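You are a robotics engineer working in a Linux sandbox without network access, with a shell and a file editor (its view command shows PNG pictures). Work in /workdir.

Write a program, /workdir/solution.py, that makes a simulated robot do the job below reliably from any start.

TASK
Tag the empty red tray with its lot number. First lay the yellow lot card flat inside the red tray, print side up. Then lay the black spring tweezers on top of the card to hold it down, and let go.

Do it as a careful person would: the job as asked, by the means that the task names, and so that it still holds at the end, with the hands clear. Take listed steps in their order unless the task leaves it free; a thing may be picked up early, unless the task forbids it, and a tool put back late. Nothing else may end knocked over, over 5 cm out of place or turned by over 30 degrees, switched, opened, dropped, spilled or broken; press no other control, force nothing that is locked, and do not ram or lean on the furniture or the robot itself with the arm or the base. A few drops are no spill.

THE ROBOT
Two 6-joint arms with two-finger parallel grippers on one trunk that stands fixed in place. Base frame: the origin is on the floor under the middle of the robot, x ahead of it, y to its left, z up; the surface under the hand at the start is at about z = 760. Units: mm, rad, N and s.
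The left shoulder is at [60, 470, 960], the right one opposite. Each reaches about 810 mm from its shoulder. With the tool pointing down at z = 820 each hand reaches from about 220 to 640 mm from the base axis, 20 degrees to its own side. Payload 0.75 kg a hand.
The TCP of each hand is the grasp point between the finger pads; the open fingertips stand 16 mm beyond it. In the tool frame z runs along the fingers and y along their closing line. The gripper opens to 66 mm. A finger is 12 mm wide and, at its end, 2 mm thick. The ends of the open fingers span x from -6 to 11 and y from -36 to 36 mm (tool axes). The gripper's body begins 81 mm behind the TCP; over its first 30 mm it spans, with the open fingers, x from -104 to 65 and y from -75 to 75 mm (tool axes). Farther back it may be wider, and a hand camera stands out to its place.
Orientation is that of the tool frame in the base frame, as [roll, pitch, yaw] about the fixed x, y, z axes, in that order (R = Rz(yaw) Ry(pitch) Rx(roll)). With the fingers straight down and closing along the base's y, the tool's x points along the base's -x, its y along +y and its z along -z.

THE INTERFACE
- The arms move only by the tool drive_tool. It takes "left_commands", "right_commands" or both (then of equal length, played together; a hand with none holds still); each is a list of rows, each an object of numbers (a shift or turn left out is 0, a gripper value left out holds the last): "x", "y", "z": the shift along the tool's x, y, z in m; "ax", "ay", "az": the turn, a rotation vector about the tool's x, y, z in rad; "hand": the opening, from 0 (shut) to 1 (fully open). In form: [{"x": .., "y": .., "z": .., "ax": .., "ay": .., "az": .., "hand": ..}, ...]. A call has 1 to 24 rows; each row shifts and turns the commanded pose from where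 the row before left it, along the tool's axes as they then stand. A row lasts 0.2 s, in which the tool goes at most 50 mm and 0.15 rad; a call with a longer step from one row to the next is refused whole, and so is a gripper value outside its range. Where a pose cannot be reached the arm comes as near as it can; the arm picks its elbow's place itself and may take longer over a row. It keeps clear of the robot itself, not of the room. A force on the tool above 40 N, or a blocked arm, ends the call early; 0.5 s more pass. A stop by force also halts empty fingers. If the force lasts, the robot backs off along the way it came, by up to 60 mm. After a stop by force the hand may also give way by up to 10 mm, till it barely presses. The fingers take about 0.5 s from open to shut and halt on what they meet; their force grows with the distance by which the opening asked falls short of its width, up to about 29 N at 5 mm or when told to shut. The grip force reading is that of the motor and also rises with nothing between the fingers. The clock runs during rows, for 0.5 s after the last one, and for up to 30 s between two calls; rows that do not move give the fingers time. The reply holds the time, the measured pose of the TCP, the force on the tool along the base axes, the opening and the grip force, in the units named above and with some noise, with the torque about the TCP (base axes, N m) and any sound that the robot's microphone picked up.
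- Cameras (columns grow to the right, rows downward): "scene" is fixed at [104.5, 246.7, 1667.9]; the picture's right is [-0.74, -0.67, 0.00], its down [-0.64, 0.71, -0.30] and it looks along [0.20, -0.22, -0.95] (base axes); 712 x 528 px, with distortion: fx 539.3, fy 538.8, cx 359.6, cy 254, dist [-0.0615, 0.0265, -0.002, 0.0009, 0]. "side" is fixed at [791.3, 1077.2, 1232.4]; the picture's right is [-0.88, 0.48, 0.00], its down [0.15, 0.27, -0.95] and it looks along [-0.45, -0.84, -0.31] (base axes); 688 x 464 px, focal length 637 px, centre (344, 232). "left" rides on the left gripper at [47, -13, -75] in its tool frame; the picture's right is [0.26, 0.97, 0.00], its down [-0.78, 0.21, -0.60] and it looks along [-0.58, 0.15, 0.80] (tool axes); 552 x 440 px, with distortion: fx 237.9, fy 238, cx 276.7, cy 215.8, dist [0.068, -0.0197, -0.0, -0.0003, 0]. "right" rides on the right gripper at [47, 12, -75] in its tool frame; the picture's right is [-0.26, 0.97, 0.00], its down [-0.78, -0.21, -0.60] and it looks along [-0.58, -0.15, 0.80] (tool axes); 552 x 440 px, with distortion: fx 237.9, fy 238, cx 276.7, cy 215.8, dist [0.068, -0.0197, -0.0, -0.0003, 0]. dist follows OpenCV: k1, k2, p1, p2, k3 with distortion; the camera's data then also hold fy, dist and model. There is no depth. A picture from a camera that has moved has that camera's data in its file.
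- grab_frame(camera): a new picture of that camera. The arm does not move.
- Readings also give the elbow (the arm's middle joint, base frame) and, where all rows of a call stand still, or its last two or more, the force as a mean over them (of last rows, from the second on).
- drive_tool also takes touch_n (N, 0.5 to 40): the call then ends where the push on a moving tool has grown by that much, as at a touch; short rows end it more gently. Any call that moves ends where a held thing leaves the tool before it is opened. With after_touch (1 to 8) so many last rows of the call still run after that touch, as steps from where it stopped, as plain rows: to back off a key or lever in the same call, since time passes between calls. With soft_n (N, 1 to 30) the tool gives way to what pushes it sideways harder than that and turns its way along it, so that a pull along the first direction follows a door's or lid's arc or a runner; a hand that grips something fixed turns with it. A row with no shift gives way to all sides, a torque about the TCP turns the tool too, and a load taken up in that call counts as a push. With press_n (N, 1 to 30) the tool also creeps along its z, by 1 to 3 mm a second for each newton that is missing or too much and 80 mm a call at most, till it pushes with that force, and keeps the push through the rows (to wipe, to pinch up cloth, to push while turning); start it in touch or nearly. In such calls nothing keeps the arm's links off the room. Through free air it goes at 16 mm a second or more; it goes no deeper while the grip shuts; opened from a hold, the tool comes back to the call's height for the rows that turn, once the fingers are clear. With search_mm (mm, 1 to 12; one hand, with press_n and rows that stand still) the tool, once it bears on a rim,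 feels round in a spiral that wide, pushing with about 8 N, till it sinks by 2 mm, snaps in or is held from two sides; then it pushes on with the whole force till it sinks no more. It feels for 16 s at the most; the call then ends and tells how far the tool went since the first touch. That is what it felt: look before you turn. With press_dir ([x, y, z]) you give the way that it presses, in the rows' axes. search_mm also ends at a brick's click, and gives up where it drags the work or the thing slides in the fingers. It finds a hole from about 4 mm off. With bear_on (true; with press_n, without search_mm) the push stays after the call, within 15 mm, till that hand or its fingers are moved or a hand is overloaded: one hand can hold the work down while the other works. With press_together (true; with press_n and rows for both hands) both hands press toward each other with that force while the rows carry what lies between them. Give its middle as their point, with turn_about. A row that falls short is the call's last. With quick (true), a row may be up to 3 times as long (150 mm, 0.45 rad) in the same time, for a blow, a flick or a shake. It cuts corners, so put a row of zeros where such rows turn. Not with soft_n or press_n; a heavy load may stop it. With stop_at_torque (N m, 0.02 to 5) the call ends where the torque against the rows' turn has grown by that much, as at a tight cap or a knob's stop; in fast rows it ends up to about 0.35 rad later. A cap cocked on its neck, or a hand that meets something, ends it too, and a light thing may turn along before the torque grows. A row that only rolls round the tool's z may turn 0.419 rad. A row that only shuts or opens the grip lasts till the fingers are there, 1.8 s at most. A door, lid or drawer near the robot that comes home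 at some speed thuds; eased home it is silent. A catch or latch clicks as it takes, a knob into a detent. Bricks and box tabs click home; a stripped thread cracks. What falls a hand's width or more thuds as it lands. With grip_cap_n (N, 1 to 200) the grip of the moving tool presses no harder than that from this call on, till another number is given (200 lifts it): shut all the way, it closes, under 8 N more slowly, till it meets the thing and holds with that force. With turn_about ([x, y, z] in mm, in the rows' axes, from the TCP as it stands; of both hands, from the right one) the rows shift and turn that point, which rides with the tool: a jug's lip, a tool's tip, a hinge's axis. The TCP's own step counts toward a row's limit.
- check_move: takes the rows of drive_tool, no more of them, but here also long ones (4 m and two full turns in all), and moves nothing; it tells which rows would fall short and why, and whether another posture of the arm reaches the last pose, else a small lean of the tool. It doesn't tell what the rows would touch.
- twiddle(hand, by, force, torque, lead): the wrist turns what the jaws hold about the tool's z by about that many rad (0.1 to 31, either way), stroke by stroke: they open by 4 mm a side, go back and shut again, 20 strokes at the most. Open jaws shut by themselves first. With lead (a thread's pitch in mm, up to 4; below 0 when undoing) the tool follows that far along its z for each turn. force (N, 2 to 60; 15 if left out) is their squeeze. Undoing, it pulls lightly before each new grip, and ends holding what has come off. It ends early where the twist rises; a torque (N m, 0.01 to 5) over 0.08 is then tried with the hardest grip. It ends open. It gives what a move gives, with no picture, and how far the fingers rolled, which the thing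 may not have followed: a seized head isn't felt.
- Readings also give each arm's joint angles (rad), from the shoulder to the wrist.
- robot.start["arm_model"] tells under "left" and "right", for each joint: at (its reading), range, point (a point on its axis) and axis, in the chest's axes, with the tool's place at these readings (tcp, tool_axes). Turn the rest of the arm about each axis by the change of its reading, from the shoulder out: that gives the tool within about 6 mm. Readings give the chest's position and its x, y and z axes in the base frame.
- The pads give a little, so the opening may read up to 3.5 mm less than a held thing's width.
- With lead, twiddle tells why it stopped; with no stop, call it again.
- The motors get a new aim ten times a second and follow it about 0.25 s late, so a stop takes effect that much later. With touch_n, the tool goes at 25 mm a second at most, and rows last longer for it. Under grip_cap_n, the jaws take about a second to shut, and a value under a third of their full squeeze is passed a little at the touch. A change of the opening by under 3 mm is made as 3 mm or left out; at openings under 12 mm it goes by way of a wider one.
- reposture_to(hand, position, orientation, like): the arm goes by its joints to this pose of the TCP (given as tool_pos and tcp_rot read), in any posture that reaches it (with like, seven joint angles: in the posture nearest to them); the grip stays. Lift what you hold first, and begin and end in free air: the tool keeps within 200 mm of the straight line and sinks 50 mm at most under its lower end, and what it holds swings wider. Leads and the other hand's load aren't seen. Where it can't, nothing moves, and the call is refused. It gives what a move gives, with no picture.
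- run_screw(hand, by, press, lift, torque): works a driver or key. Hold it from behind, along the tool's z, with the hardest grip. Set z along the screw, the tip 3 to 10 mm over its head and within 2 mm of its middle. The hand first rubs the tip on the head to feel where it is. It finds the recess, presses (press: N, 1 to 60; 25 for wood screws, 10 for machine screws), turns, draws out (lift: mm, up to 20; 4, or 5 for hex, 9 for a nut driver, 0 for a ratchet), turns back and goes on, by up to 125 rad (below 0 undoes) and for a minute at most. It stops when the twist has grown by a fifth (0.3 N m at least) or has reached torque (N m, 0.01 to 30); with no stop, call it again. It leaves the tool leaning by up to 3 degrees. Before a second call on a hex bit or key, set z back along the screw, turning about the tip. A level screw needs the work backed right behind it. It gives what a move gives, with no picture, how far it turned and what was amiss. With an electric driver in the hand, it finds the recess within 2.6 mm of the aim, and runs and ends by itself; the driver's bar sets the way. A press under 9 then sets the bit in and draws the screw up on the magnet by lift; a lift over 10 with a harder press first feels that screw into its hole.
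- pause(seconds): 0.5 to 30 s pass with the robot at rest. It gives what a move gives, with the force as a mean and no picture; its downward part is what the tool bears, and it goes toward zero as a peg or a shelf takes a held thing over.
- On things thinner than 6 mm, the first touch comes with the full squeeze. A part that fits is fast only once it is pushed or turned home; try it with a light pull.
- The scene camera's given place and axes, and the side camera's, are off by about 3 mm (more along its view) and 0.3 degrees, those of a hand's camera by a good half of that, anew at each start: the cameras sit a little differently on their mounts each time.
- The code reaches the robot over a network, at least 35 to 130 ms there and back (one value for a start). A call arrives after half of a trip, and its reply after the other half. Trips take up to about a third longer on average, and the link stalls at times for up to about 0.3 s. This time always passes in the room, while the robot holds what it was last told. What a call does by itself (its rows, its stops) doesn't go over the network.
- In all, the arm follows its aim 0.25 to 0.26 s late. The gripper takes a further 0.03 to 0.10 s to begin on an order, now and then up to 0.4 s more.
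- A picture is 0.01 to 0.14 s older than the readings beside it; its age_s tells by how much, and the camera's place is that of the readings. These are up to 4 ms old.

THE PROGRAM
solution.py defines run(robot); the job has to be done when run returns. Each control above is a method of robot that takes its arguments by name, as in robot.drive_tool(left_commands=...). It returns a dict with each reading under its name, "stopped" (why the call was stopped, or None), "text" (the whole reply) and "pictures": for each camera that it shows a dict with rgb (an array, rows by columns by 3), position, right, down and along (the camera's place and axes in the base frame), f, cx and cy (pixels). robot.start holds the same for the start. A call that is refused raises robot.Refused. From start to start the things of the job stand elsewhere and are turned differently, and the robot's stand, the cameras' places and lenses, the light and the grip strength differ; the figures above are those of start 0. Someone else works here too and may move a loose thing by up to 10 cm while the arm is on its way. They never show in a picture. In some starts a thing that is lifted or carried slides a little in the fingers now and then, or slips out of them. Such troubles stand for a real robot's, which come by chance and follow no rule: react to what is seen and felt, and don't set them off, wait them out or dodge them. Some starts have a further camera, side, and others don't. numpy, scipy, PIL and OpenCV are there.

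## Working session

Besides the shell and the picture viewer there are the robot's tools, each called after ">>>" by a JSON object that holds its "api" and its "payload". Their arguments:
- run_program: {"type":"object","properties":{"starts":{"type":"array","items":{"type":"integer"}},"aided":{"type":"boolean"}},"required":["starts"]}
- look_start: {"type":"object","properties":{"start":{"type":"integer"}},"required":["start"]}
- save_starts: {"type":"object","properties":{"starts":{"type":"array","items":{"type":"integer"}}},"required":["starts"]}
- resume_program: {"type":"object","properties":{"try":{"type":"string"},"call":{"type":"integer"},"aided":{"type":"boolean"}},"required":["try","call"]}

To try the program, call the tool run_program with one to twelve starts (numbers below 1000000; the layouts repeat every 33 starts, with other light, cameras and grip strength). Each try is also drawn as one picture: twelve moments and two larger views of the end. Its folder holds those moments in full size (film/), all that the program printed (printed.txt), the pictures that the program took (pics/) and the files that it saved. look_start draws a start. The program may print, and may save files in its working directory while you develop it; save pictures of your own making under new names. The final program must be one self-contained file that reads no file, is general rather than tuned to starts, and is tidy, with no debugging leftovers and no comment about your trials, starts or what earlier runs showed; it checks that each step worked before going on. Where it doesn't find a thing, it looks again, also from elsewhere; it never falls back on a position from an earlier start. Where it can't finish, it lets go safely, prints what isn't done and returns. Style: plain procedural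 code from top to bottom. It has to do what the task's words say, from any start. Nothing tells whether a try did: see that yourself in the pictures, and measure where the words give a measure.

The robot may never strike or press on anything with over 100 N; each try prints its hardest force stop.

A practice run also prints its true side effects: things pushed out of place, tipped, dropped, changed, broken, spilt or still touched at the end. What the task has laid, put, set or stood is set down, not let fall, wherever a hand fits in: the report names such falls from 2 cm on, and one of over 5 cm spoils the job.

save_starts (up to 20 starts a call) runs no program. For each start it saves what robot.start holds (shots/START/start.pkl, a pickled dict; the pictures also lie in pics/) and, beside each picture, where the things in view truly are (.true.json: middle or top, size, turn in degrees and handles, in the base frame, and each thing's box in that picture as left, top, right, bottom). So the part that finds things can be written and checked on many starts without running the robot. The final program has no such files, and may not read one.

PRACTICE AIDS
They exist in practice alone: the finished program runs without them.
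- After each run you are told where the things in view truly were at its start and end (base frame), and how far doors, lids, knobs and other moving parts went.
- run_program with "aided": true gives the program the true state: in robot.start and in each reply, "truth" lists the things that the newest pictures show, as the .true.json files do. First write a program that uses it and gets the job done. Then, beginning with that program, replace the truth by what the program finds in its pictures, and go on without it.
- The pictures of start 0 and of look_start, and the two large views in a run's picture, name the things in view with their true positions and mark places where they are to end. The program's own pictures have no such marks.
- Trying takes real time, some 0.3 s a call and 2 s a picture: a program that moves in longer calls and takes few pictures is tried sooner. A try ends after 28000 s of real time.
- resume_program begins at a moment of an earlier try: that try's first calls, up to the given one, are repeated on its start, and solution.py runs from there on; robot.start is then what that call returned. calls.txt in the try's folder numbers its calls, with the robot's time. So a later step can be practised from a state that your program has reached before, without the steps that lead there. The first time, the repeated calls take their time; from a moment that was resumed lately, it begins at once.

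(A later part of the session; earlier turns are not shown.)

>>> {"api": "run_program", "payload": {"starts": [2,15,11,31,21,13,14,17,18,19], "aided": true}}

```text
start 2: the program ran to its end; ended at 79 s after 49 calls; force stops 0; side effects: none; picture: runs/014_start2/film.png
truly, at the start (base frame, mm): lot 041 route card middle [420.0, -133.0, 827.0], turned -90.0 degrees; red reject tray top [400.0, 60.0, 764.0], turned -90.0 degrees; tweezers middle [351.0, 190.0, 761.0], turned -1.0 degrees; box of nitrile gloves middle [420.0, -193.0, 793.0], turned -90.0 degrees; bench lamp switch middle [542.0, -80.0, 1090.0], turned to 12.0 degrees (shut -12.0, open 12.0); tweezer leg middle [348.0, 190.0, 770.0], turned to 10.6 degrees (shut 11.0, open 0.0); red reject tray middle [400.0, 60.0, 780.0], turned -90.0 degrees; tare key middle [528.0, 110.0, 786.0], slid to -0.0 (shut 0.0, open 2.0); circuit board panel middle [540.0, -435.0, 769.0], turned 180.0 degrees; bench scale middle [650.0, 190.0, 786.0], turned -90.0 degrees; reject stamp middle [720.0, -60.0, 795.0], turned -90.0 degrees; cardboard cover sheet middle [466.0, -571.0, 803.0], turned -90.0 degrees
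truly, at the end (base frame, mm): lot 041 route card middle [402.0, 37.0, 765.0], turned -89.0 degrees; red reject tray top [400.0, 60.0, 764.0], turned -90.0 degrees; tweezers middle [400.0, 37.0, 767.0], turned -90.0 degrees; plastic separator sheet middle [429.0, -601.0, 800.0], turned -90.0 degrees; cardboard cover sheet middle [466.0, -571.0, 803.0], turned -90.0 degrees; plastic separator sheet middle [448.0, -606.0, 779.0], turned -90.0 degrees; circuit board panel middle [540.0, -435.0, 769.0], turned 180.0 degrees
truly, parts that move: bench lamp switch turns from -12 (shut) to 12 (open) degrees: 12 at the start, 12 to 12 on the way, 12 at the end; tweezer leg turns from 11 (shut) to 0 (open) degrees: 10.6 at the start, 5.6 to 10.6 on the way, 10.6 at the end; tare key slides from 0 (shut) to 2 (open) mm: -0 at the start, -0 to -0 on the way, -0 at the end
The card lies in the tray and the tweezers lie on it.

start 15: the program ran to its end; ended at 105 s after 64 calls; force stops 0; side effects: none; picture: runs/014_start15/film.png
truly, at the start (base frame, mm): lot 041 route card middle [520.0, -183.0, 827.0], turned -90.0 degrees; red reject tray top [498.0, 1.0, 764.0], turned -9.0 degrees; tweezers middle [531.0, 208.0, 761.0], turned 94.0 degrees; red reject tray middle [498.0, 1.0, 780.0], turned -9.0 degrees; tweezer leg middle [531.0, 204.0, 770.0], turned to 10.6 degrees (shut 11.0, open 0.0); tare key middle [628.0, 60.0, 786.0], slid to -0.0 (shut 0.0, open 2.0); bench lamp switch middle [643.0, -130.0, 1090.0], turned to 12.0 degrees (shut -12.0, open 12.0); box of nitrile gloves middle [520.0, -243.0, 793.0], turned -90.0 degrees; bench scale middle [750.0, 140.0, 786.0], turned -90.0 degrees
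truly, at the end (base frame, mm): lot 041 route card middle [506.0, -23.0, 765.0], turned -87.0 degrees; red reject tray top [498.0, 1.0, 764.0], turned -9.0 degrees; tweezers middle [502.0, -16.0, 767.0], turned 112.0 degrees; plastic separator sheet middle [530.0, -651.0, 800.0], turned -90.0 degrees; cardboard cover sheet middle [567.0, -621.0, 803.0], turned -90.0 degrees; plastic separator sheet middle [548.0, -655.0, 779.0], turned -90.0 degrees
truly, parts that move: tweezer leg turns from 11 (shut) to 0 (open) degrees: 10.6 at the start, 10 to 10.6 on the way, 10.6 at the end; tare key slides from 0 (shut) to 2 (open) mm: -0 at the start, -0 to -0 on the way, -0 at the end; bench lamp switch turns from -12 (shut) to 12 (open) degrees: 12 at the start, 12 to 12 on the way, 12 at the end
The card lies in the tray and the tweezers lie on it.

start 11: the program ran to its end; ended at 109 s after 66 calls; force stops 0; side effects: none; picture: runs/014_start11/film.png
truly, at the start (base frame, mm): lot 041 route card middle [420.0, -83.0, 827.0], turned -90.0 degrees; red reject tray top [362.0, 130.0, 764.0], turned 7.0 degrees; tweezers middle [394.0, 268.0, 761.0], turned 1.0 degrees; box of nitrile gloves middle [420.0, -143.0, 793.0], turned -90.0 degrees; bench lamp switch middle [542.0, -30.0, 1090.0], turned to 12.0 degrees (shut -12.0, open 12.0); tweezer leg middle [391.0, 268.0, 770.0], turned to 10.6 degrees (shut 11.0, open 0.0); tare key middle [528.0, 160.0, 786.0], slid to -0.0 (shut 0.0, open 2.0); bench scale middle [650.0, 240.0, 786.0], turned -90.0 degrees; red reject tray middle [362.0, 130.0, 780.0], turned 7.0 degrees; circuit board panel middle [365.0, -385.0, 769.0], turned 179.0 degrees; circuit board panel middle [540.0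, -385.0, 769.0], turned 180.0 degrees; pass stamp middle [720.0, 70.0, 795.0], turned -90.0 degrees; reject stamp middle [720.0, -10.0, 795.0], turned -90.0 degrees
truly, at the end (base frame, mm): lot 041 route card middle [367.0, 111.0, 765.0], turned -83.0 degrees; red reject tray top [362.0, 130.0, 764.0], turned 7.0 degrees; tweezers middle [369.0, 116.0, 767.0], turned -82.0 degrees; plastic separator sheet middle [430.0, -551.0, 800.0], turned -90.0 degrees; cardboard cover sheet middle [467.0, -521.0, 803.0], turned -90.0 degrees; plastic separator sheet middle [448.0, -555.0, 779.0], turned -90.0 degrees; circuit board panel middle [365.0, -385.0, 769.0], turned 179.0 degrees
truly, parts that move: bench lamp switch turns from -12 (shut) to 12 (open) degrees: 12 at the start, 12 to 12 on the way, 12 at the end; tweezer leg turns from 11 (shut) to 0 (open) degrees: 10.6 at the start, 8.8 to 10.7 on the way, 10.6 at the end; tare key slides from 0 (shut) to 2 (open) mm: -0 at the start, -0 to -0 on the way, -0 at the end
Setback: the card has been moved
The card lies in the tray and the tweezers lie on it.

start 31: the program ran to its end; ended at 161 s after 91 calls; force stops 0; side effects: tweezers was dropped, not set down; picture: runs/014_start31/film.png
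truly, at the start (base frame, mm): lot 041 route card middle [420.0, -133.0, 827.0], turned -90.0 degrees; red reject tray top [347.0, 93.0, 764.0], turned -75.0 degrees; tweezers middle [392.0, 239.0, 761.0], turned 0.0 degrees; bench lamp switch middle [542.0, -80.0, 1090.0], turned to 12.0 degrees (shut -12.0, open 12.0); box of nitrile gloves middle [420.0, -193.0, 793.0], turned -90.0 degrees; red reject tray middle [347.0, 93.0, 780.0], turned -75.0 degrees; tweezer leg middle [389.0, 239.0, 770.0], turned to 10.6 degrees (shut 11.0, open 0.0); tare key middle [528.0, 110.0, 786.0], slid to -0.0 (shut 0.0, open 2.0); bench scale middle [650.0, 190.0, 786.0], turned -90.0 degrees; reject stamp middle [720.0, -60.0, 795.0], turned -90.0 degrees
truly, at the end (base frame, mm): lot 041 route card middle [354.0, 66.0, 765.0], turned -74.0 degrees; red reject tray top [346.0, 90.0, 764.0], turned -75.0 degrees; tweezers middle [383.0, 278.0, 765.0], turned 40.0 degrees; red reject tray middle [346.0, 90.0, 780.0], turned -75.0 degrees; tweezer leg middle [387.0, 269.0, 765.0], turned to 10.7 degrees (shut 11.0, open 0.0); tare key middle [528.0, 110.0, 786.0], slid to -0.0 (shut 0.0, open 2.0); plastic separator sheet middle [429.0, -601.0, 800.0], turned -90.0 degrees; cardboard cover sheet middle [466.0, -571.0, 803.0], turned -90.0 degrees; bench scale middle [650.0, 190.0, 786.0], turned -90.0 degrees; box of nitrile gloves middle [420.0, -193.0, 793.0], turned -90.0 degrees; circuit board panel middle [540.0, -435.0, 769.0], turned 180.0 degrees
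truly, parts that move: bench lamp switch turns from -12 (shut) to 12 (open) degrees: 12 at the start, 12 to 12 on the way, 12 at the end; tweezer leg turns from 11 (shut) to 0 (open) degrees: 10.6 at the start, 9.3 to 10.7 on the way, 10.7 at the end; tare key slides from 0 (shut) to 2 (open) mm: -0 at the start, -0 to -0 on the way, -0 at the end
Setback: the tweezers have slipped from the hand
Setback: the left arm was stopped: stopped in row 15 (left hand): the held thing left the tool; the 
Setback: the tweezers are no longer where they were
Setback: the tweezers are no longer where they were
Setback: the tweezers are no longer where they were
Setback: the tweezers are no longer where they were
Setback: the tweezers are no longer where they were
Setback: the tweezers are no longer where they were
Setback: the tweezers are no longer where they were
Not done.

start 21: the program ran to its end; ended at 86 s after 51 calls; force stops 0; side effects: none; picture: runs/014_start21/film.png
truly, at the start (base frame, mm): lot 041 route card middle [420.0, -83.0, 827.0], turned -90.0 degrees; red reject tray top [398.0, 89.0, 764.0], turned -5.0 degrees; tweezers middle [493.0, 324.0, 761.0], turned 84.0 degrees; bench lamp switch middle [542.0, -30.0, 1090.0], turned to 12.0 degrees (shut -12.0, open 12.0); red reject tray middle [398.0, 89.0, 780.0], turned -5.0 degrees; tweezer leg middle [493.0, 320.0, 770.0], turned to 10.6 degrees (shut 11.0, open 0.0); tare key middle [528.0, 160.0, 786.0], slid to -0.0 (shut 0.0, open 2.0); box of nitrile gloves middle [420.0, -143.0, 793.0], turned -90.0 degrees; bench scale middle [650.0, 240.0, 786.0], turned -90.0 degrees; pass stamp middle [720.0, 70.0, 795.0], turned -90.0 degrees
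truly, at the end (base frame, mm): lot 041 route card middle [401.0, 68.0, 765.0], turned -95.0 degrees; red reject tray top [398.0, 89.0, 764.0], turned -5.0 degrees; tweezers middle [403.0, 76.0, 767.0], turned 85.0 degrees; plastic separator sheet middle [430.0, -551.0, 800.0], turned -90.0 degrees; cardboard cover sheet middle [467.0, -521.0, 803.0], turned -90.0 degrees
truly, parts that move: bench lamp switch turns from -12 (shut) to 12 (open) degrees: 12 at the start, 12 to 12 on the way, 12 at the end; tweezer leg turns from 11 (shut) to 0 (open) degrees: 10.6 at the start, 5.3 to 10.7 on the way, 10.6 at the end; tare key slides from 0 (shut) to 2 (open) mm: -0 at the start, -0 to -0 on the way, -0 at the end
The card lies in the tray and the tweezers lie on it.

start 13: the program ran to its end; ended at 173 s after 89 calls; force stops 0; side effects: none; picture: runs/014_start13/film.png
truly, at the start (base frame, mm): lot 041 route card middle [420.0, -33.0, 827.0], turned -90.0 degrees; red reject tray top [400.0, 160.0, 764.0], turned -90.0 degrees; tweezers middle [417.0, 323.0, 761.0], turned -44.0 degrees; bench lamp switch middle [543.0, 20.0, 1090.0], turned to 12.0 degrees (shut -12.0, open 12.0); box of nitrile gloves middle [420.0, -93.0, 793.0], turned -90.0 degrees; tweezer leg middle [414.0, 326.0, 770.0], turned to 10.6 degrees (shut 11.0, open 0.0); red reject tray middle [400.0, 160.0, 780.0], turned -90.0 degrees; tare key middle [528.0, 210.0, 786.0], slid to -0.0 (shut 0.0, open 2.0); bench scale middle [650.0, 290.0, 786.0], turned -90.0 degrees; circuit board panel middle [540.0, -335.0, 769.0], turned 180.0 degrees; pass stamp middle [720.0, 120.0, 795.0], turned -90.0 degrees; reject stamp middle [720.0, 40.0, 795.0],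 turned -90.0 degrees
truly, at the end (base frame, mm): lot 041 route card middle [405.0, 134.0, 765.0], turned -89.0 degrees; red reject tray top [400.0, 160.0, 764.0], turned -90.0 degrees; tweezers middle [401.0, 115.0, 785.0], turned -89.0 degrees; plastic separator sheet middle [429.0, -501.0, 800.0], turned -90.0 degrees; plastic separator sheet middle [448.0, -506.0, 779.0], turned -90.0 degrees; cardboard cover sheet middle [466.0, -471.0, 803.0], turned -90.0 degrees; tare key middle [528.0, 210.0, 786.0], slid to -0.0 (shut 0.0, open 2.0); red reject tray middle [400.0, 160.0, 780.0], turned -90.0 degrees; bench scale middle [650.0, 290.0, 786.0], turned -90.0 degrees; tweezer leg middle [392.0, 118.0, 785.0], turned to 10.7 degrees (shut 11.0, open 0.0); rear panel of the work mat middle [476.0, -885.0, 773.0], turned 77.0 degrees
truly, parts that move: bench lamp switch turns from -12 (shut) to 12 (open) degrees: 12 at the start, 12 to 12 on the way, 12 at the end; tweezer leg turns from 11 (shut) to 0 (open) degrees: 10.6 at the start, 9.2 to 10.7 on the way, 10.7 at the end; tare key slides from 0 (shut) to 2 (open) mm: -0 at the start, -0 to -0 on the way, -0 at the end; top pedestal drawer slides from 0 (shut) to 455 (open) mm: 0 at the start, 0 to 0 on the way, 0 at the end
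Setback: the left arm was stopped: stopped in row 5 (left hand): the held thing left the tool; the c
Setback: the tweezers are not where they seemed to be
Setback: the tweezers are not where they seemed to be
Setback: the tweezers are not where they seemed to be
Setback: the left hand met nothing on its way down
Setback: the tweezers are not where they seemed to be
Setback: the tweezers are not where they seemed to be
Setback: the tweezers are not where they seemed to be
Not done.

start 14: the program ran to its end; ended at 111 s after 68 calls; force stops 0; side effects: none; picture: runs/014_start14/film.png
truly, at the start (base frame, mm): lot 041 route card middle [420.0, -33.0, 827.0], turned -90.0 degrees; red reject tray top [363.0, 164.0, 764.0], turned 102.0 degrees; tweezers middle [459.0, 362.0, 761.0], turned -96.0 degrees; box of nitrile gloves middle [420.0, -93.0, 793.0], turned -90.0 degrees; bench lamp switch middle [542.0, 20.0, 1090.0], turned to 12.0 degrees (shut -12.0, open 12.0); red reject tray middle [363.0, 164.0, 780.0], turned 102.0 degrees; tweezer leg middle [460.0, 366.0, 770.0], turned to 10.6 degrees (shut 11.0, open 0.0); tare key middle [528.0, 210.0, 786.0], slid to -0.0 (shut 0.0, open 2.0); bench scale middle [650.0, 290.0, 786.0], turned -90.0 degrees; reject stamp middle [720.0, 40.0, 795.0], turned -90.0 degrees; circuit board panel middle [540.0, -335.0, 769.0], turned 180.0 degrees; pass stamp middle [720.0, 120.0, 795.0], turned -90.0 degrees
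truly, at the end (base frame, mm): lot 041 route card middle [367.0, 142.0, 765.0], turned -78.0 degrees; red reject tray top [363.0, 164.0, 764.0], turned 102.0 degrees; tweezers middle [364.0, 143.0, 767.0], turned -80.0 degrees; plastic separator sheet middle [430.0, -501.0, 800.0], turned -90.0 degrees; plastic separator sheet middle [448.0, -505.0, 779.0], turned -90.0 degrees; cardboard cover sheet middle [467.0, -471.0, 803.0], turned -90.0 degrees; rear panel of the work mat middle [477.0, -884.0, 773.0], turned 77.0 degrees
truly, parts that move: bench lamp switch turns from -12 (shut) to 12 (open) degrees: 12 at the start, 12 to 12 on the way, 12 at the end; tweezer leg turns from 11 (shut) to 0 (open) degrees: 10.6 at the start, 10.4 to 10.6 on the way, 10.6 at the end; tare key slides from 0 (shut) to 2 (open) mm: -0 at the start, -0 to -0 on the way, -0 at the end
Setback: the card has been moved
The card lies in the tray and the tweezers lie on it.

start 17: the program ran to its end; ended at 77 s after 49 calls; force stops 0; side effects: none; picture: runs/014_start17/film.png
truly, at the start (base frame, mm): lot 041 route card middle [420.0, -83.0, 827.0], turned -90.0 degrees; red reject tray top [368.0, 157.0, 764.0], turned 6.0 degrees; tweezers middle [442.0, 360.0, 761.0], turned 25.0 degrees; tweezer leg middle [439.0, 358.0, 770.0], turned to 10.6 degrees (shut 11.0, open 0.0); bench lamp switch middle [542.0, -30.0, 1090.0], turned to 12.0 degrees (shut -12.0, open 12.0); tare key middle [528.0, 160.0, 786.0], slid to -0.0 (shut 0.0, open 2.0); red reject tray middle [368.0, 157.0, 780.0], turned 6.0 degrees; box of nitrile gloves middle [420.0, -143.0, 793.0], turned -90.0 degrees; bench scale middle [650.0, 240.0, 786.0], turned -90.0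 degrees; pass stamp middle [720.0, 70.0, 795.0], turned -90.0 degrees; circuit board panel middle [365.0, -385.0, 769.0], turned 179.0 degrees
truly, at the end (base frame, mm): lot 041 route card middle [370.0, 136.0, 765.0], turned -82.0 degrees; red reject tray top [368.0, 157.0, 764.0], turned 6.0 degrees; tweezers middle [372.0, 131.0, 767.0], turned -83.0 degrees; plastic separator sheet middle [430.0, -551.0, 800.0], turned -90.0 degrees; cardboard cover sheet middle [467.0, -521.0, 803.0], turned -90.0 degrees; plastic separator sheet middle [448.0, -555.0, 779.0], turned -90.0 degrees; circuit board panel middle [365.0, -385.0, 769.0], turned 179.0 degrees; circuit board panel middle [540.0, -385.0, 769.0], turned 180.0 degrees
truly, parts that move: tweezer leg turns from 11 (shut) to 0 (open) degrees: 10.6 at the start, 10.3 to 10.6 on the way, 10.6 at the end; bench lamp switch turns from -12 (shut) to 12 (open) degrees: 12 at the start, 12 to 12 on the way, 12 at the end; tare key slides from 0 (shut) to 2 (open) mm: -0 at the start, -0 to -0 on the way, -0 at the end
The card lies in the tray and the tweezers lie on it.

start 18: the program ran to its end; ended at 75 s after 46 calls; force stops 0; side effects: none; picture: runs/014_start18/film.png
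truly, at the start (base frame, mm): lot 041 route card middle [420.0, -83.0, 827.0], turned -90.0 degrees; red reject tray top [373.0, 135.0, 764.0], turned 78.0 degrees; tweezers middle [434.0, 343.0, 761.0], turned -55.0 degrees; bench lamp switch middle [542.0, -30.0, 1090.0], turned to 12.0 degrees (shut -12.0, open 12.0); box of nitrile gloves middle [420.0, -143.0, 793.0], turned -90.0 degrees; red reject tray middle [373.0, 135.0, 780.0], turned 78.0 degrees; tare key middle [528.0, 160.0, 786.0], slid to -0.0 (shut 0.0, open 2.0); tweezer leg middle [432.0, 346.0, 770.0], turned to 10.6 degrees (shut 11.0, open 0.0); circuit board panel middle [365.0, -385.0, 769.0], turned 179.0 degrees; circuit board panel middle [540.0, -385.0, 769.0], turned 180.0 degrees; bench scale middle [650.0, 240.0, 786.0], turned -90.0 degrees
truly, at the end (base frame, mm): lot 041 route card middle [367.0, 111.0, 765.0], turned -102.0 degrees; red reject tray top [373.0, 135.0, 764.0], turned 78.0 degrees; tweezers middle [367.0, 112.0, 767.0], turned -101.0 degrees; plastic separator sheet middle [429.0, -551.0, 800.0], turned -90.0 degrees; cardboard cover sheet middle [466.0, -521.0, 803.0], turned -90.0 degrees; circuit board panel middle [365.0, -385.0, 769.0], turned 179.0 degrees; circuit board panel middle [540.0, -385.0, 769.0], turned 180.0 degrees
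truly, parts that move: bench lamp switch turns from -12 (shut) to 12 (open) degrees: 12 at the start, 12 to 12 on the way, 12 at the end; tare key slides from 0 (shut) to 2 (open) mm: -0 at the start, -0 to -0 on the way, -0 at the end; tweezer leg turns from 11 (shut) to 0 (open) degrees: 10.6 at the start, 10.1 to 10.6 on the way, 10.6 at the end
The card lies in the tray and the tweezers lie on it.

start 19: the program ran to its end; ended at 113 s after 68 calls; force stops 0; side effects: none; picture: runs/014_start19/film.png
truly, at the start (base frame, mm): lot 041 route card middle [420.0, -133.0, 827.0], turned -90.0 degrees; red reject tray top [378.0, 58.0, 764.0], turned 19.0 degrees; tweezers middle [388.0, 287.0, 761.0], turned -81.0 degrees; bench lamp switch middle [542.0, -80.0, 1090.0], turned to 12.0 degrees (shut -12.0, open 12.0); box of nitrile gloves middle [420.0, -193.0, 793.0], turned -90.0 degrees; red reject tray middle [378.0, 58.0, 780.0], turned 19.0 degrees; tweezer leg middle [387.0, 290.0, 770.0], turned to 10.6 degrees (shut 11.0, open 0.0); tare key middle [528.0, 110.0, 786.0], slid to -0.0 (shut 0.0, open 2.0); bench scale middle [650.0, 190.0, 786.0], turned -90.0 degrees; circuit board panel middle [540.0, -435.0, 769.0], turned 180.0 degrees; reject stamp middle [720.0, -60.0, 795.0], turned -90.0 degrees; pass stamp middle [720.0, 20.0, 795.0], turned -90.0 degrees
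truly, at the end (base frame, mm): lot 041 route card middle [384.0, 37.0, 765.0], turned -69.0 degrees; red reject tray top [378.0, 58.0, 764.0], turned 19.0 degrees; tweezers middle [381.0, 38.0, 767.0], turned -69.0 degrees; plastic separator sheet middle [429.0, -601.0, 800.0], turned -90.0 degrees; cardboard cover sheet middle [466.0, -571.0, 803.0], turned -90.0 degrees; plastic separator sheet middle [448.0, -606.0, 779.0], turned -90.0 degrees; circuit board panel middle [540.0, -435.0, 769.0], turned 180.0 degrees
truly, parts that move: bench lamp switch turns from -12 (shut) to 12 (open) degrees: 12 at the start, 12 to 12 on the way, 12 at the end; tweezer leg turns from 11 (shut) to 0 (open) degrees: 10.6 at the start, 9.9 to 10.6 on the way, 10.6 at the end; tare key slides from 0 (shut) to 2 (open) mm: -0 at the start, -0 to -0 on the way, -0 at the end
Setback: the card has been moved
The card lies in the tray and the tweezers lie on it.
```

```bash
cd /workdir; ls; cat build.sh; wc -l parts/*; cat parts/10_head.py parts/20_motion.py
```

```text
base.py
build.sh
colstat.py
dev.py
exp.py
kin.py
lib.py
lst.py
mont.py
mov.py
parts
parts_v1
pics
rep.py
runs
seq.py
shots
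solution.py
start0
t1.py
t2.py
t3.py
t4.py
t4b.py
t5.py
t6.py
t7.py
t8.py
tl.py
v
vis.py
cd /workdir; cat parts/[1-9]0_*.py dev.py > solution.py; python3 -c "import ast;ast.parse(open('solution.py').read())" && python3 -m pyflakes solution.py 2>/dev/null
  109 parts/10_head.py
  194 parts/20_motion.py
  325 parts/30_vision.py
  446 parts/40_job.py
 1074 total
"""Lay the yellow lot card in the red tray, then lay the tweezers on the card.

Lengths are in mm, angles in rad, places in the base frame. A pose is a pair
(position, rotation matrix).
"""
import cv2
import numpy as np
from scipy import ndimage

HANDS = ("left", "right")
UP = np.array([0.0, 0.0, 1.0])
FINGERS_DOWN = np.diag([-1.0, 1.0, -1.0])
FULL_OPENING = 66.0
TIP = 16.0                      # the fingertips stand this far beyond the TCP

BENCH_Z = 760.0
CARD = np.array([127.0, 76.0])
BOX = np.array([215.0, 122.0, 66.0])
TRAY = np.array([210.0, 200.0, 40.0])
TRAY_WALL = 4.0
BOX_TOP = BENCH_Z + BOX[2]
TRAY_FLOOR = BENCH_Z + TRAY_WALL

JOINTS = [0, 1, 3, 4, 5, 6]     # the readings that belong to real joints
# How far each joint's aim must lead it to move it down (row 0) or up (row 1):
# over a long way, and at the least to start a small correction.
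LEAD = np.array([[-3, -27, -11, -5, -5, -4], [3, 13, 8, 5, 3, 4]]) / 1000.0
LEAST_LEAD = np.array([[-1, -24, -6], [1, 10, 2]]) / 1000.0
OFFSET_SPREAD = np.radians([0.7, 0.7, 0.7, 2.2, 1.2, 1.6])     # how far the joints' readings may err
LEAST_ELBOW = 0.72              # a straighter arm cannot tell forces from friction
LEAST_WRIST = 0.12              # a straighter wrist has to spin to turn the tool
PARKING = {"left": (260.0, 600.0, 1050.0), "right": (260.0, -600.0, 1050.0)}


class Setback(Exception):
    """A step did not work; the job goes on from a fresh look."""


# ------------------------------------------------------------------ geometry

def turn(vector):
    return cv2.Rodrigues(np.asarray(vector, float).reshape(3, 1))[0]


def turn_vector(rotation):
    return cv2.Rodrigues(np.ascontiguousarray(rotation))[0].ravel()


def about_z(angle):
    return turn([0.0, 0.0, angle])


def heading(vector):
    return float(np.arctan2(vector[1], vector[0]))


def level_dir(angle):
    return np.array([np.cos(angle), np.sin(angle), 0.0])


def wrap(angle, period=2 * np.pi):
    return (angle + period / 2) % period - period / 2


def difference(start, end):
    """Shift and turn, along the base axes, that take one pose to another."""
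    return np.r_[end[0] - start[0], turn_vector(end[1] @ start[1].T)]


def displaced(pose, change):
    return pose[0] + change[:3], turn(change[3:]) @ pose[1]


def moved(pose, change):
    """The pose shifted along and turned about its own axes."""
    return pose[0] + pose[1] @ change[:3], pose[1] @ turn(change[3:6])


def relative(frame, pose):
    return frame[1].T @ (pose[0] - frame[0]), frame[1].T @ pose[1]


def attached(frame, pose):
    return frame[0] + frame[1] @ pose[0], frame[1] @ pose[1]


def raised(pose, height):
    return pose[0] + UP * height, pose[1]


def between(start, end, step, step_turn=0.1):
    change = difference(start, end)
    count = max(1, int(np.ceil(max(np.linalg.norm(change[:3]) / step,
                                   np.linalg.norm(change[3:]) / step_turn))))
    return [displaced(start, change * k / count) for k in range(1, count + 1)]


def from_above(yaw, pitch=0.0, roll=0.0):
    """Fingers down and closing across `yaw`; `pitch` points them ahead along it."""
    return about_z(yaw) @ turn([roll, 0, 0]) @ turn([0, -pitch, 0]) @ FINGERS_DOWN


def from_side(hand, azimuth, slope):
    """Fingers one above the other, pointing along `azimuth` and `slope` downward.

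    The hand is rolled so that its camera is on the upper side."""
    side = 1.0 if hand == "left" else -1.0
    return from_above(azimuth + side * np.pi / 2, roll=side * (slope - np.pi / 2))


# ---------------------------------------------------------------- arm motion

def new_state(robot):
    state = {"robot": robot, "reading": robot.start, "offsets": {hand: np.zeros(6) for hand in HANDS}}
    state["aim"] = {hand: read_pose(state, hand) for hand in HANDS}
    return state


def read_pose(state, hand):
    roll, pitch, yaw = state["reading"][hand + "_tcp_rot"]
    rotation = about_z(yaw) @ turn([0, pitch, 0]) @ turn([roll, 0, 0])
    return np.array(state["reading"][hand + "_tool_pos"], float), rotation


def tool_pose(state, hand):
    """Where the tool is: its reading, put right by the joints' offsets as far as they are known."""
    change = effect(state, hand, joint_angles(state, hand), state["offsets"][hand])
    return displaced(read_pose(state, hand), change)


def joint_angles(state, hand):
    return np.array(state["reading"][hand + "_joint angles"], float)[JOINTS]


def arm_model(state, hand, key):
    return np.array(state["robot"].start["arm_model"][hand][key], float)


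def shoulder(state, hand):
    return arm_model(state, hand, "point")[1] + state["robot"].start["chest position"]


def forward(state, hand, angles):
    """The tool's pose at these joint angles, and its Jacobian."""
    axes = arm_model(state, hand, "axis")[JOINTS]
    points = arm_model(state, hand, "point")[JOINTS]
    changes = angles - arm_model(state, hand, "at")[JOINTS]
    rotation, shift = np.eye(3), np.array(state["robot"].start["chest position"], float)
    for k in range(6):
        own = turn(axes[k] * changes[k])
        pivot = shift + rotation @ points[k]
        axes[k] = rotation @ axes[k]
        rotation = rotation @ own
        shift = pivot - rotation @ points[k]
        points[k] = pivot
    position = shift + rotation @ arm_model(state, hand, "tcp")
    jacobian = np.vstack([np.cross(axes, position - points).T, axes.T])
    return (position, rotation @ arm_model(state, hand, "tool_axes").T), jacobian


def effect(state, hand, angles, change):
    """How the tool moves when the joints change by so much."""
    return difference(forward(state, hand, angles)[0], forward(state, hand, angles + change)[0])


def inverse(state, hand, pose, angles):
    """Joint angles near `angles` that give the pose; None if it is out of reach."""
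    limits = arm_model(state, hand, "range")[JOINTS]
    for _ in range(25):
        reached, jacobian = forward(state, hand, angles)
        error = difference(reached, pose)
        if np.linalg.norm(error[:3]) < 0.02 and np.linalg.norm(error[3:]) < 5e-4:
            return angles
        step = np.linalg.lstsq(jacobian, error, rcond=1e-7)[0]
        step *= min(1.0, 0.4 / (np.abs(step).max() + 1e-9))
        angles = np.clip(angles + step, limits[:, 0] + 0.08, limits[:, 1] - 0.08)
    return None


def route(state, hand, targets, step, step_turn=0.1):
    """Poses on straight lines from the tool through the targets, and the joint angles
    at each of them; the angles are None if one is out of reach."""
    poses = [tool_pose(state, hand)]
    for target in targets:
        poses += between(poses[-1], target, step, step_turn)
    angles = [joint_angles(state, hand) + state["offsets"][hand]]
    for pose in poses:
        angles.append(inverse(state, hand, pose, angles[-1]))
        if angles[-1] is None:
            return poses, None
    return poses, np.array(angles[1:])


def within_reach(state, hand, targets):
    angles = route(state, hand, targets, 80.0, 0.3)[1]
    return angles is not None and angles[1:, 2].min() > LEAST_ELBOW and angles[1:, 4].min() > LEAST_WRIST


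def drive(state, hand, aims, opening=None, **options):
    """Send the tool's aim through these poses. Returns why it stopped early, or None."""
    poses = [state["aim"][hand]]
    for aim in aims:
        poses += between(poses[-1], aim, 48.0, 0.145)
    openings = np.broadcast_to(opening, len(aims))
    rows = []
    for count, (before, after) in enumerate(zip(poses, poses[1:])):
        change = difference(before, after)
        values = np.r_[before[1].T @ change[:3] / 1000.0, before[1].T @ change[3:]]
        rows.append(dict(zip(("x", "y", "z", "ax", "ay", "az"), map(float, values))))
        if opening is not None:
            rows[-1]["hand"] = float(openings[min(count, len(aims) - 1)] / FULL_OPENING)
    for first in range(0, len(rows), 24):
        reply = state["robot"].drive_tool(**{hand + "_commands": rows[first:first + 24]}, **options)
        state["reading"] = reply
        if reply["stopped"] or "out of reach" in reply["text"]:
            state["aim"][hand] = read_pose(state, hand)
            print("STOP", reply["stopped"], [k for k in reply if "out of" in k])  #DEV
            return reply["stopped"] or "out of reach"
    state["aim"][hand] = poses[-1]
    return None


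def lag(state, hand):
    """How far each joint is behind its aim."""
    jacobian = forward(state, hand, joint_angles(state, hand))[1]
    return np.linalg.lstsq(jacobian, difference(read_pose(state, hand), state["aim"][hand]), rcond=None)[0]


def follow(state, hand, targets, step=25.0, opening=None, **options):
    """Move along straight lines through the targets, with each joint's aim leading it
    by what its friction holds back."""
    poses, angles = route(state, hand, targets, step)
    if angles is None:
        raise Setback("a pose is out of reach")
    lead = np.clip(lag(state, hand), *LEAD)
    aims = []
    for count, change in enumerate(np.diff(angles, axis=0), 1):
        lead = np.clip(lead + 12 * change, *LEAD)
        for k in (0, 1) if count == 1 else (count,):
            aims.append(displaced(poses[k], effect(state, hand, angles[k], lead - state["offsets"][hand])))
    stopped = drive(state, hand, aims + aims[-1:], opening, **options)
    if stopped:
        raise Setback("the %s arm was stopped: %s" % (hand, stopped))


def correct(state, hand, position, tolerance):
    """Nudge the three big joints until the TCP is at `position`, or comes no nearer."""
    nearest, vain = np.inf, 0
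    for _ in range(6):
        missing = position - tool_pose(state, hand)[0]
        distance = np.linalg.norm(missing)
        print("   correct", position, -missing, state["reading"][hand + "_wrist_force"])  #DEV
        vain = vain + 1 if distance > nearest - 0.3 else 0
        nearest = min(nearest, distance)
        if distance < tolerance or distance > 12 or vain == 2:
            return
        jacobian = forward(state, hand, joint_angles(state, hand))[1][:, :3]
        change = np.linalg.solve(jacobian[:3], missing)
        behind = lag(state, hand)[:3]
        lead = np.where(change > 0, np.maximum(behind, LEAST_LEAD[1]), np.minimum(behind, LEAST_LEAD[0]))
        wanted = np.abs(change) * np.linalg.norm(jacobian[:3], axis=0) > tolerance / 2
        push = np.where(wanted, lead - behind + 0.85 * change, 0.0)
        drive(state, hand, [displaced(state["aim"][hand], jacobian @ push)] * 2)


def settle(state, hand, target, tolerance=2.0, step=20.0, opening=None):
    follow(state, hand, [target], step, opening)
    correct(state, hand, target[0], tolerance)
    if np.linalg.norm(tool_pose(state, hand)[0] - target[0]) > tolerance + 6:
        raise Setback("the %s hand did not get to its place" % hand)


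def touch_down(state, hand, target):
    """Lower the hand in small steps until it presses lightly on what lies at about `target`.
    Returns how far under the target it is then aimed."""
    follow(state, hand, [raised(target, 6.0)], 8.0)
    free = state["reading"][hand + "_wrist_force"][2]
    for depth in np.arange(2.0, 21.0, 3.0):
        if state["reading"][hand + "_wrist_force"][2] > 16.0:
            return depth - 3.0
        follow(state, hand, [raised(target, -depth)], 4.0)
        print("  touch", depth, tool_pose(state, hand)[0] - target[0], free, state["reading"][hand + "_wrist_force"])  #DEV
        if state["reading"][hand + "_wrist_force"][2] > free + 3.5:
            return depth
    raise Setback("the %s hand met nothing on its way down" % hand)


def set_opening(state, hand, opening, **options):
    """Open or shut the fingers; once more if a force cut that short."""
    if drive(state, hand, [state["aim"][hand]] * 2, opening, **options):
        drive(state, hand, [state["aim"][hand]] * 2, opening, **options)


def park(state, hand):
    """Lift the hand clear and take it out to its side, where it hides nothing."""
    pose = tool_pose(state, hand)
    place = np.array(PARKING[hand])
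    if np.linalg.norm(pose[0] - place) < 30:
        return
    inward = (shoulder(state, hand) - pose[0]) * [1, 1, 0]
    height = max(0.0, BENCH_Z + 150 - pose[0][2])
    clear = (pose[0] + UP * height + 0.1 * height * inward / np.linalg.norm(inward), pose[1])
    follow(state, hand, [clear, (place, FINGERS_DOWN)], 42.0)
```

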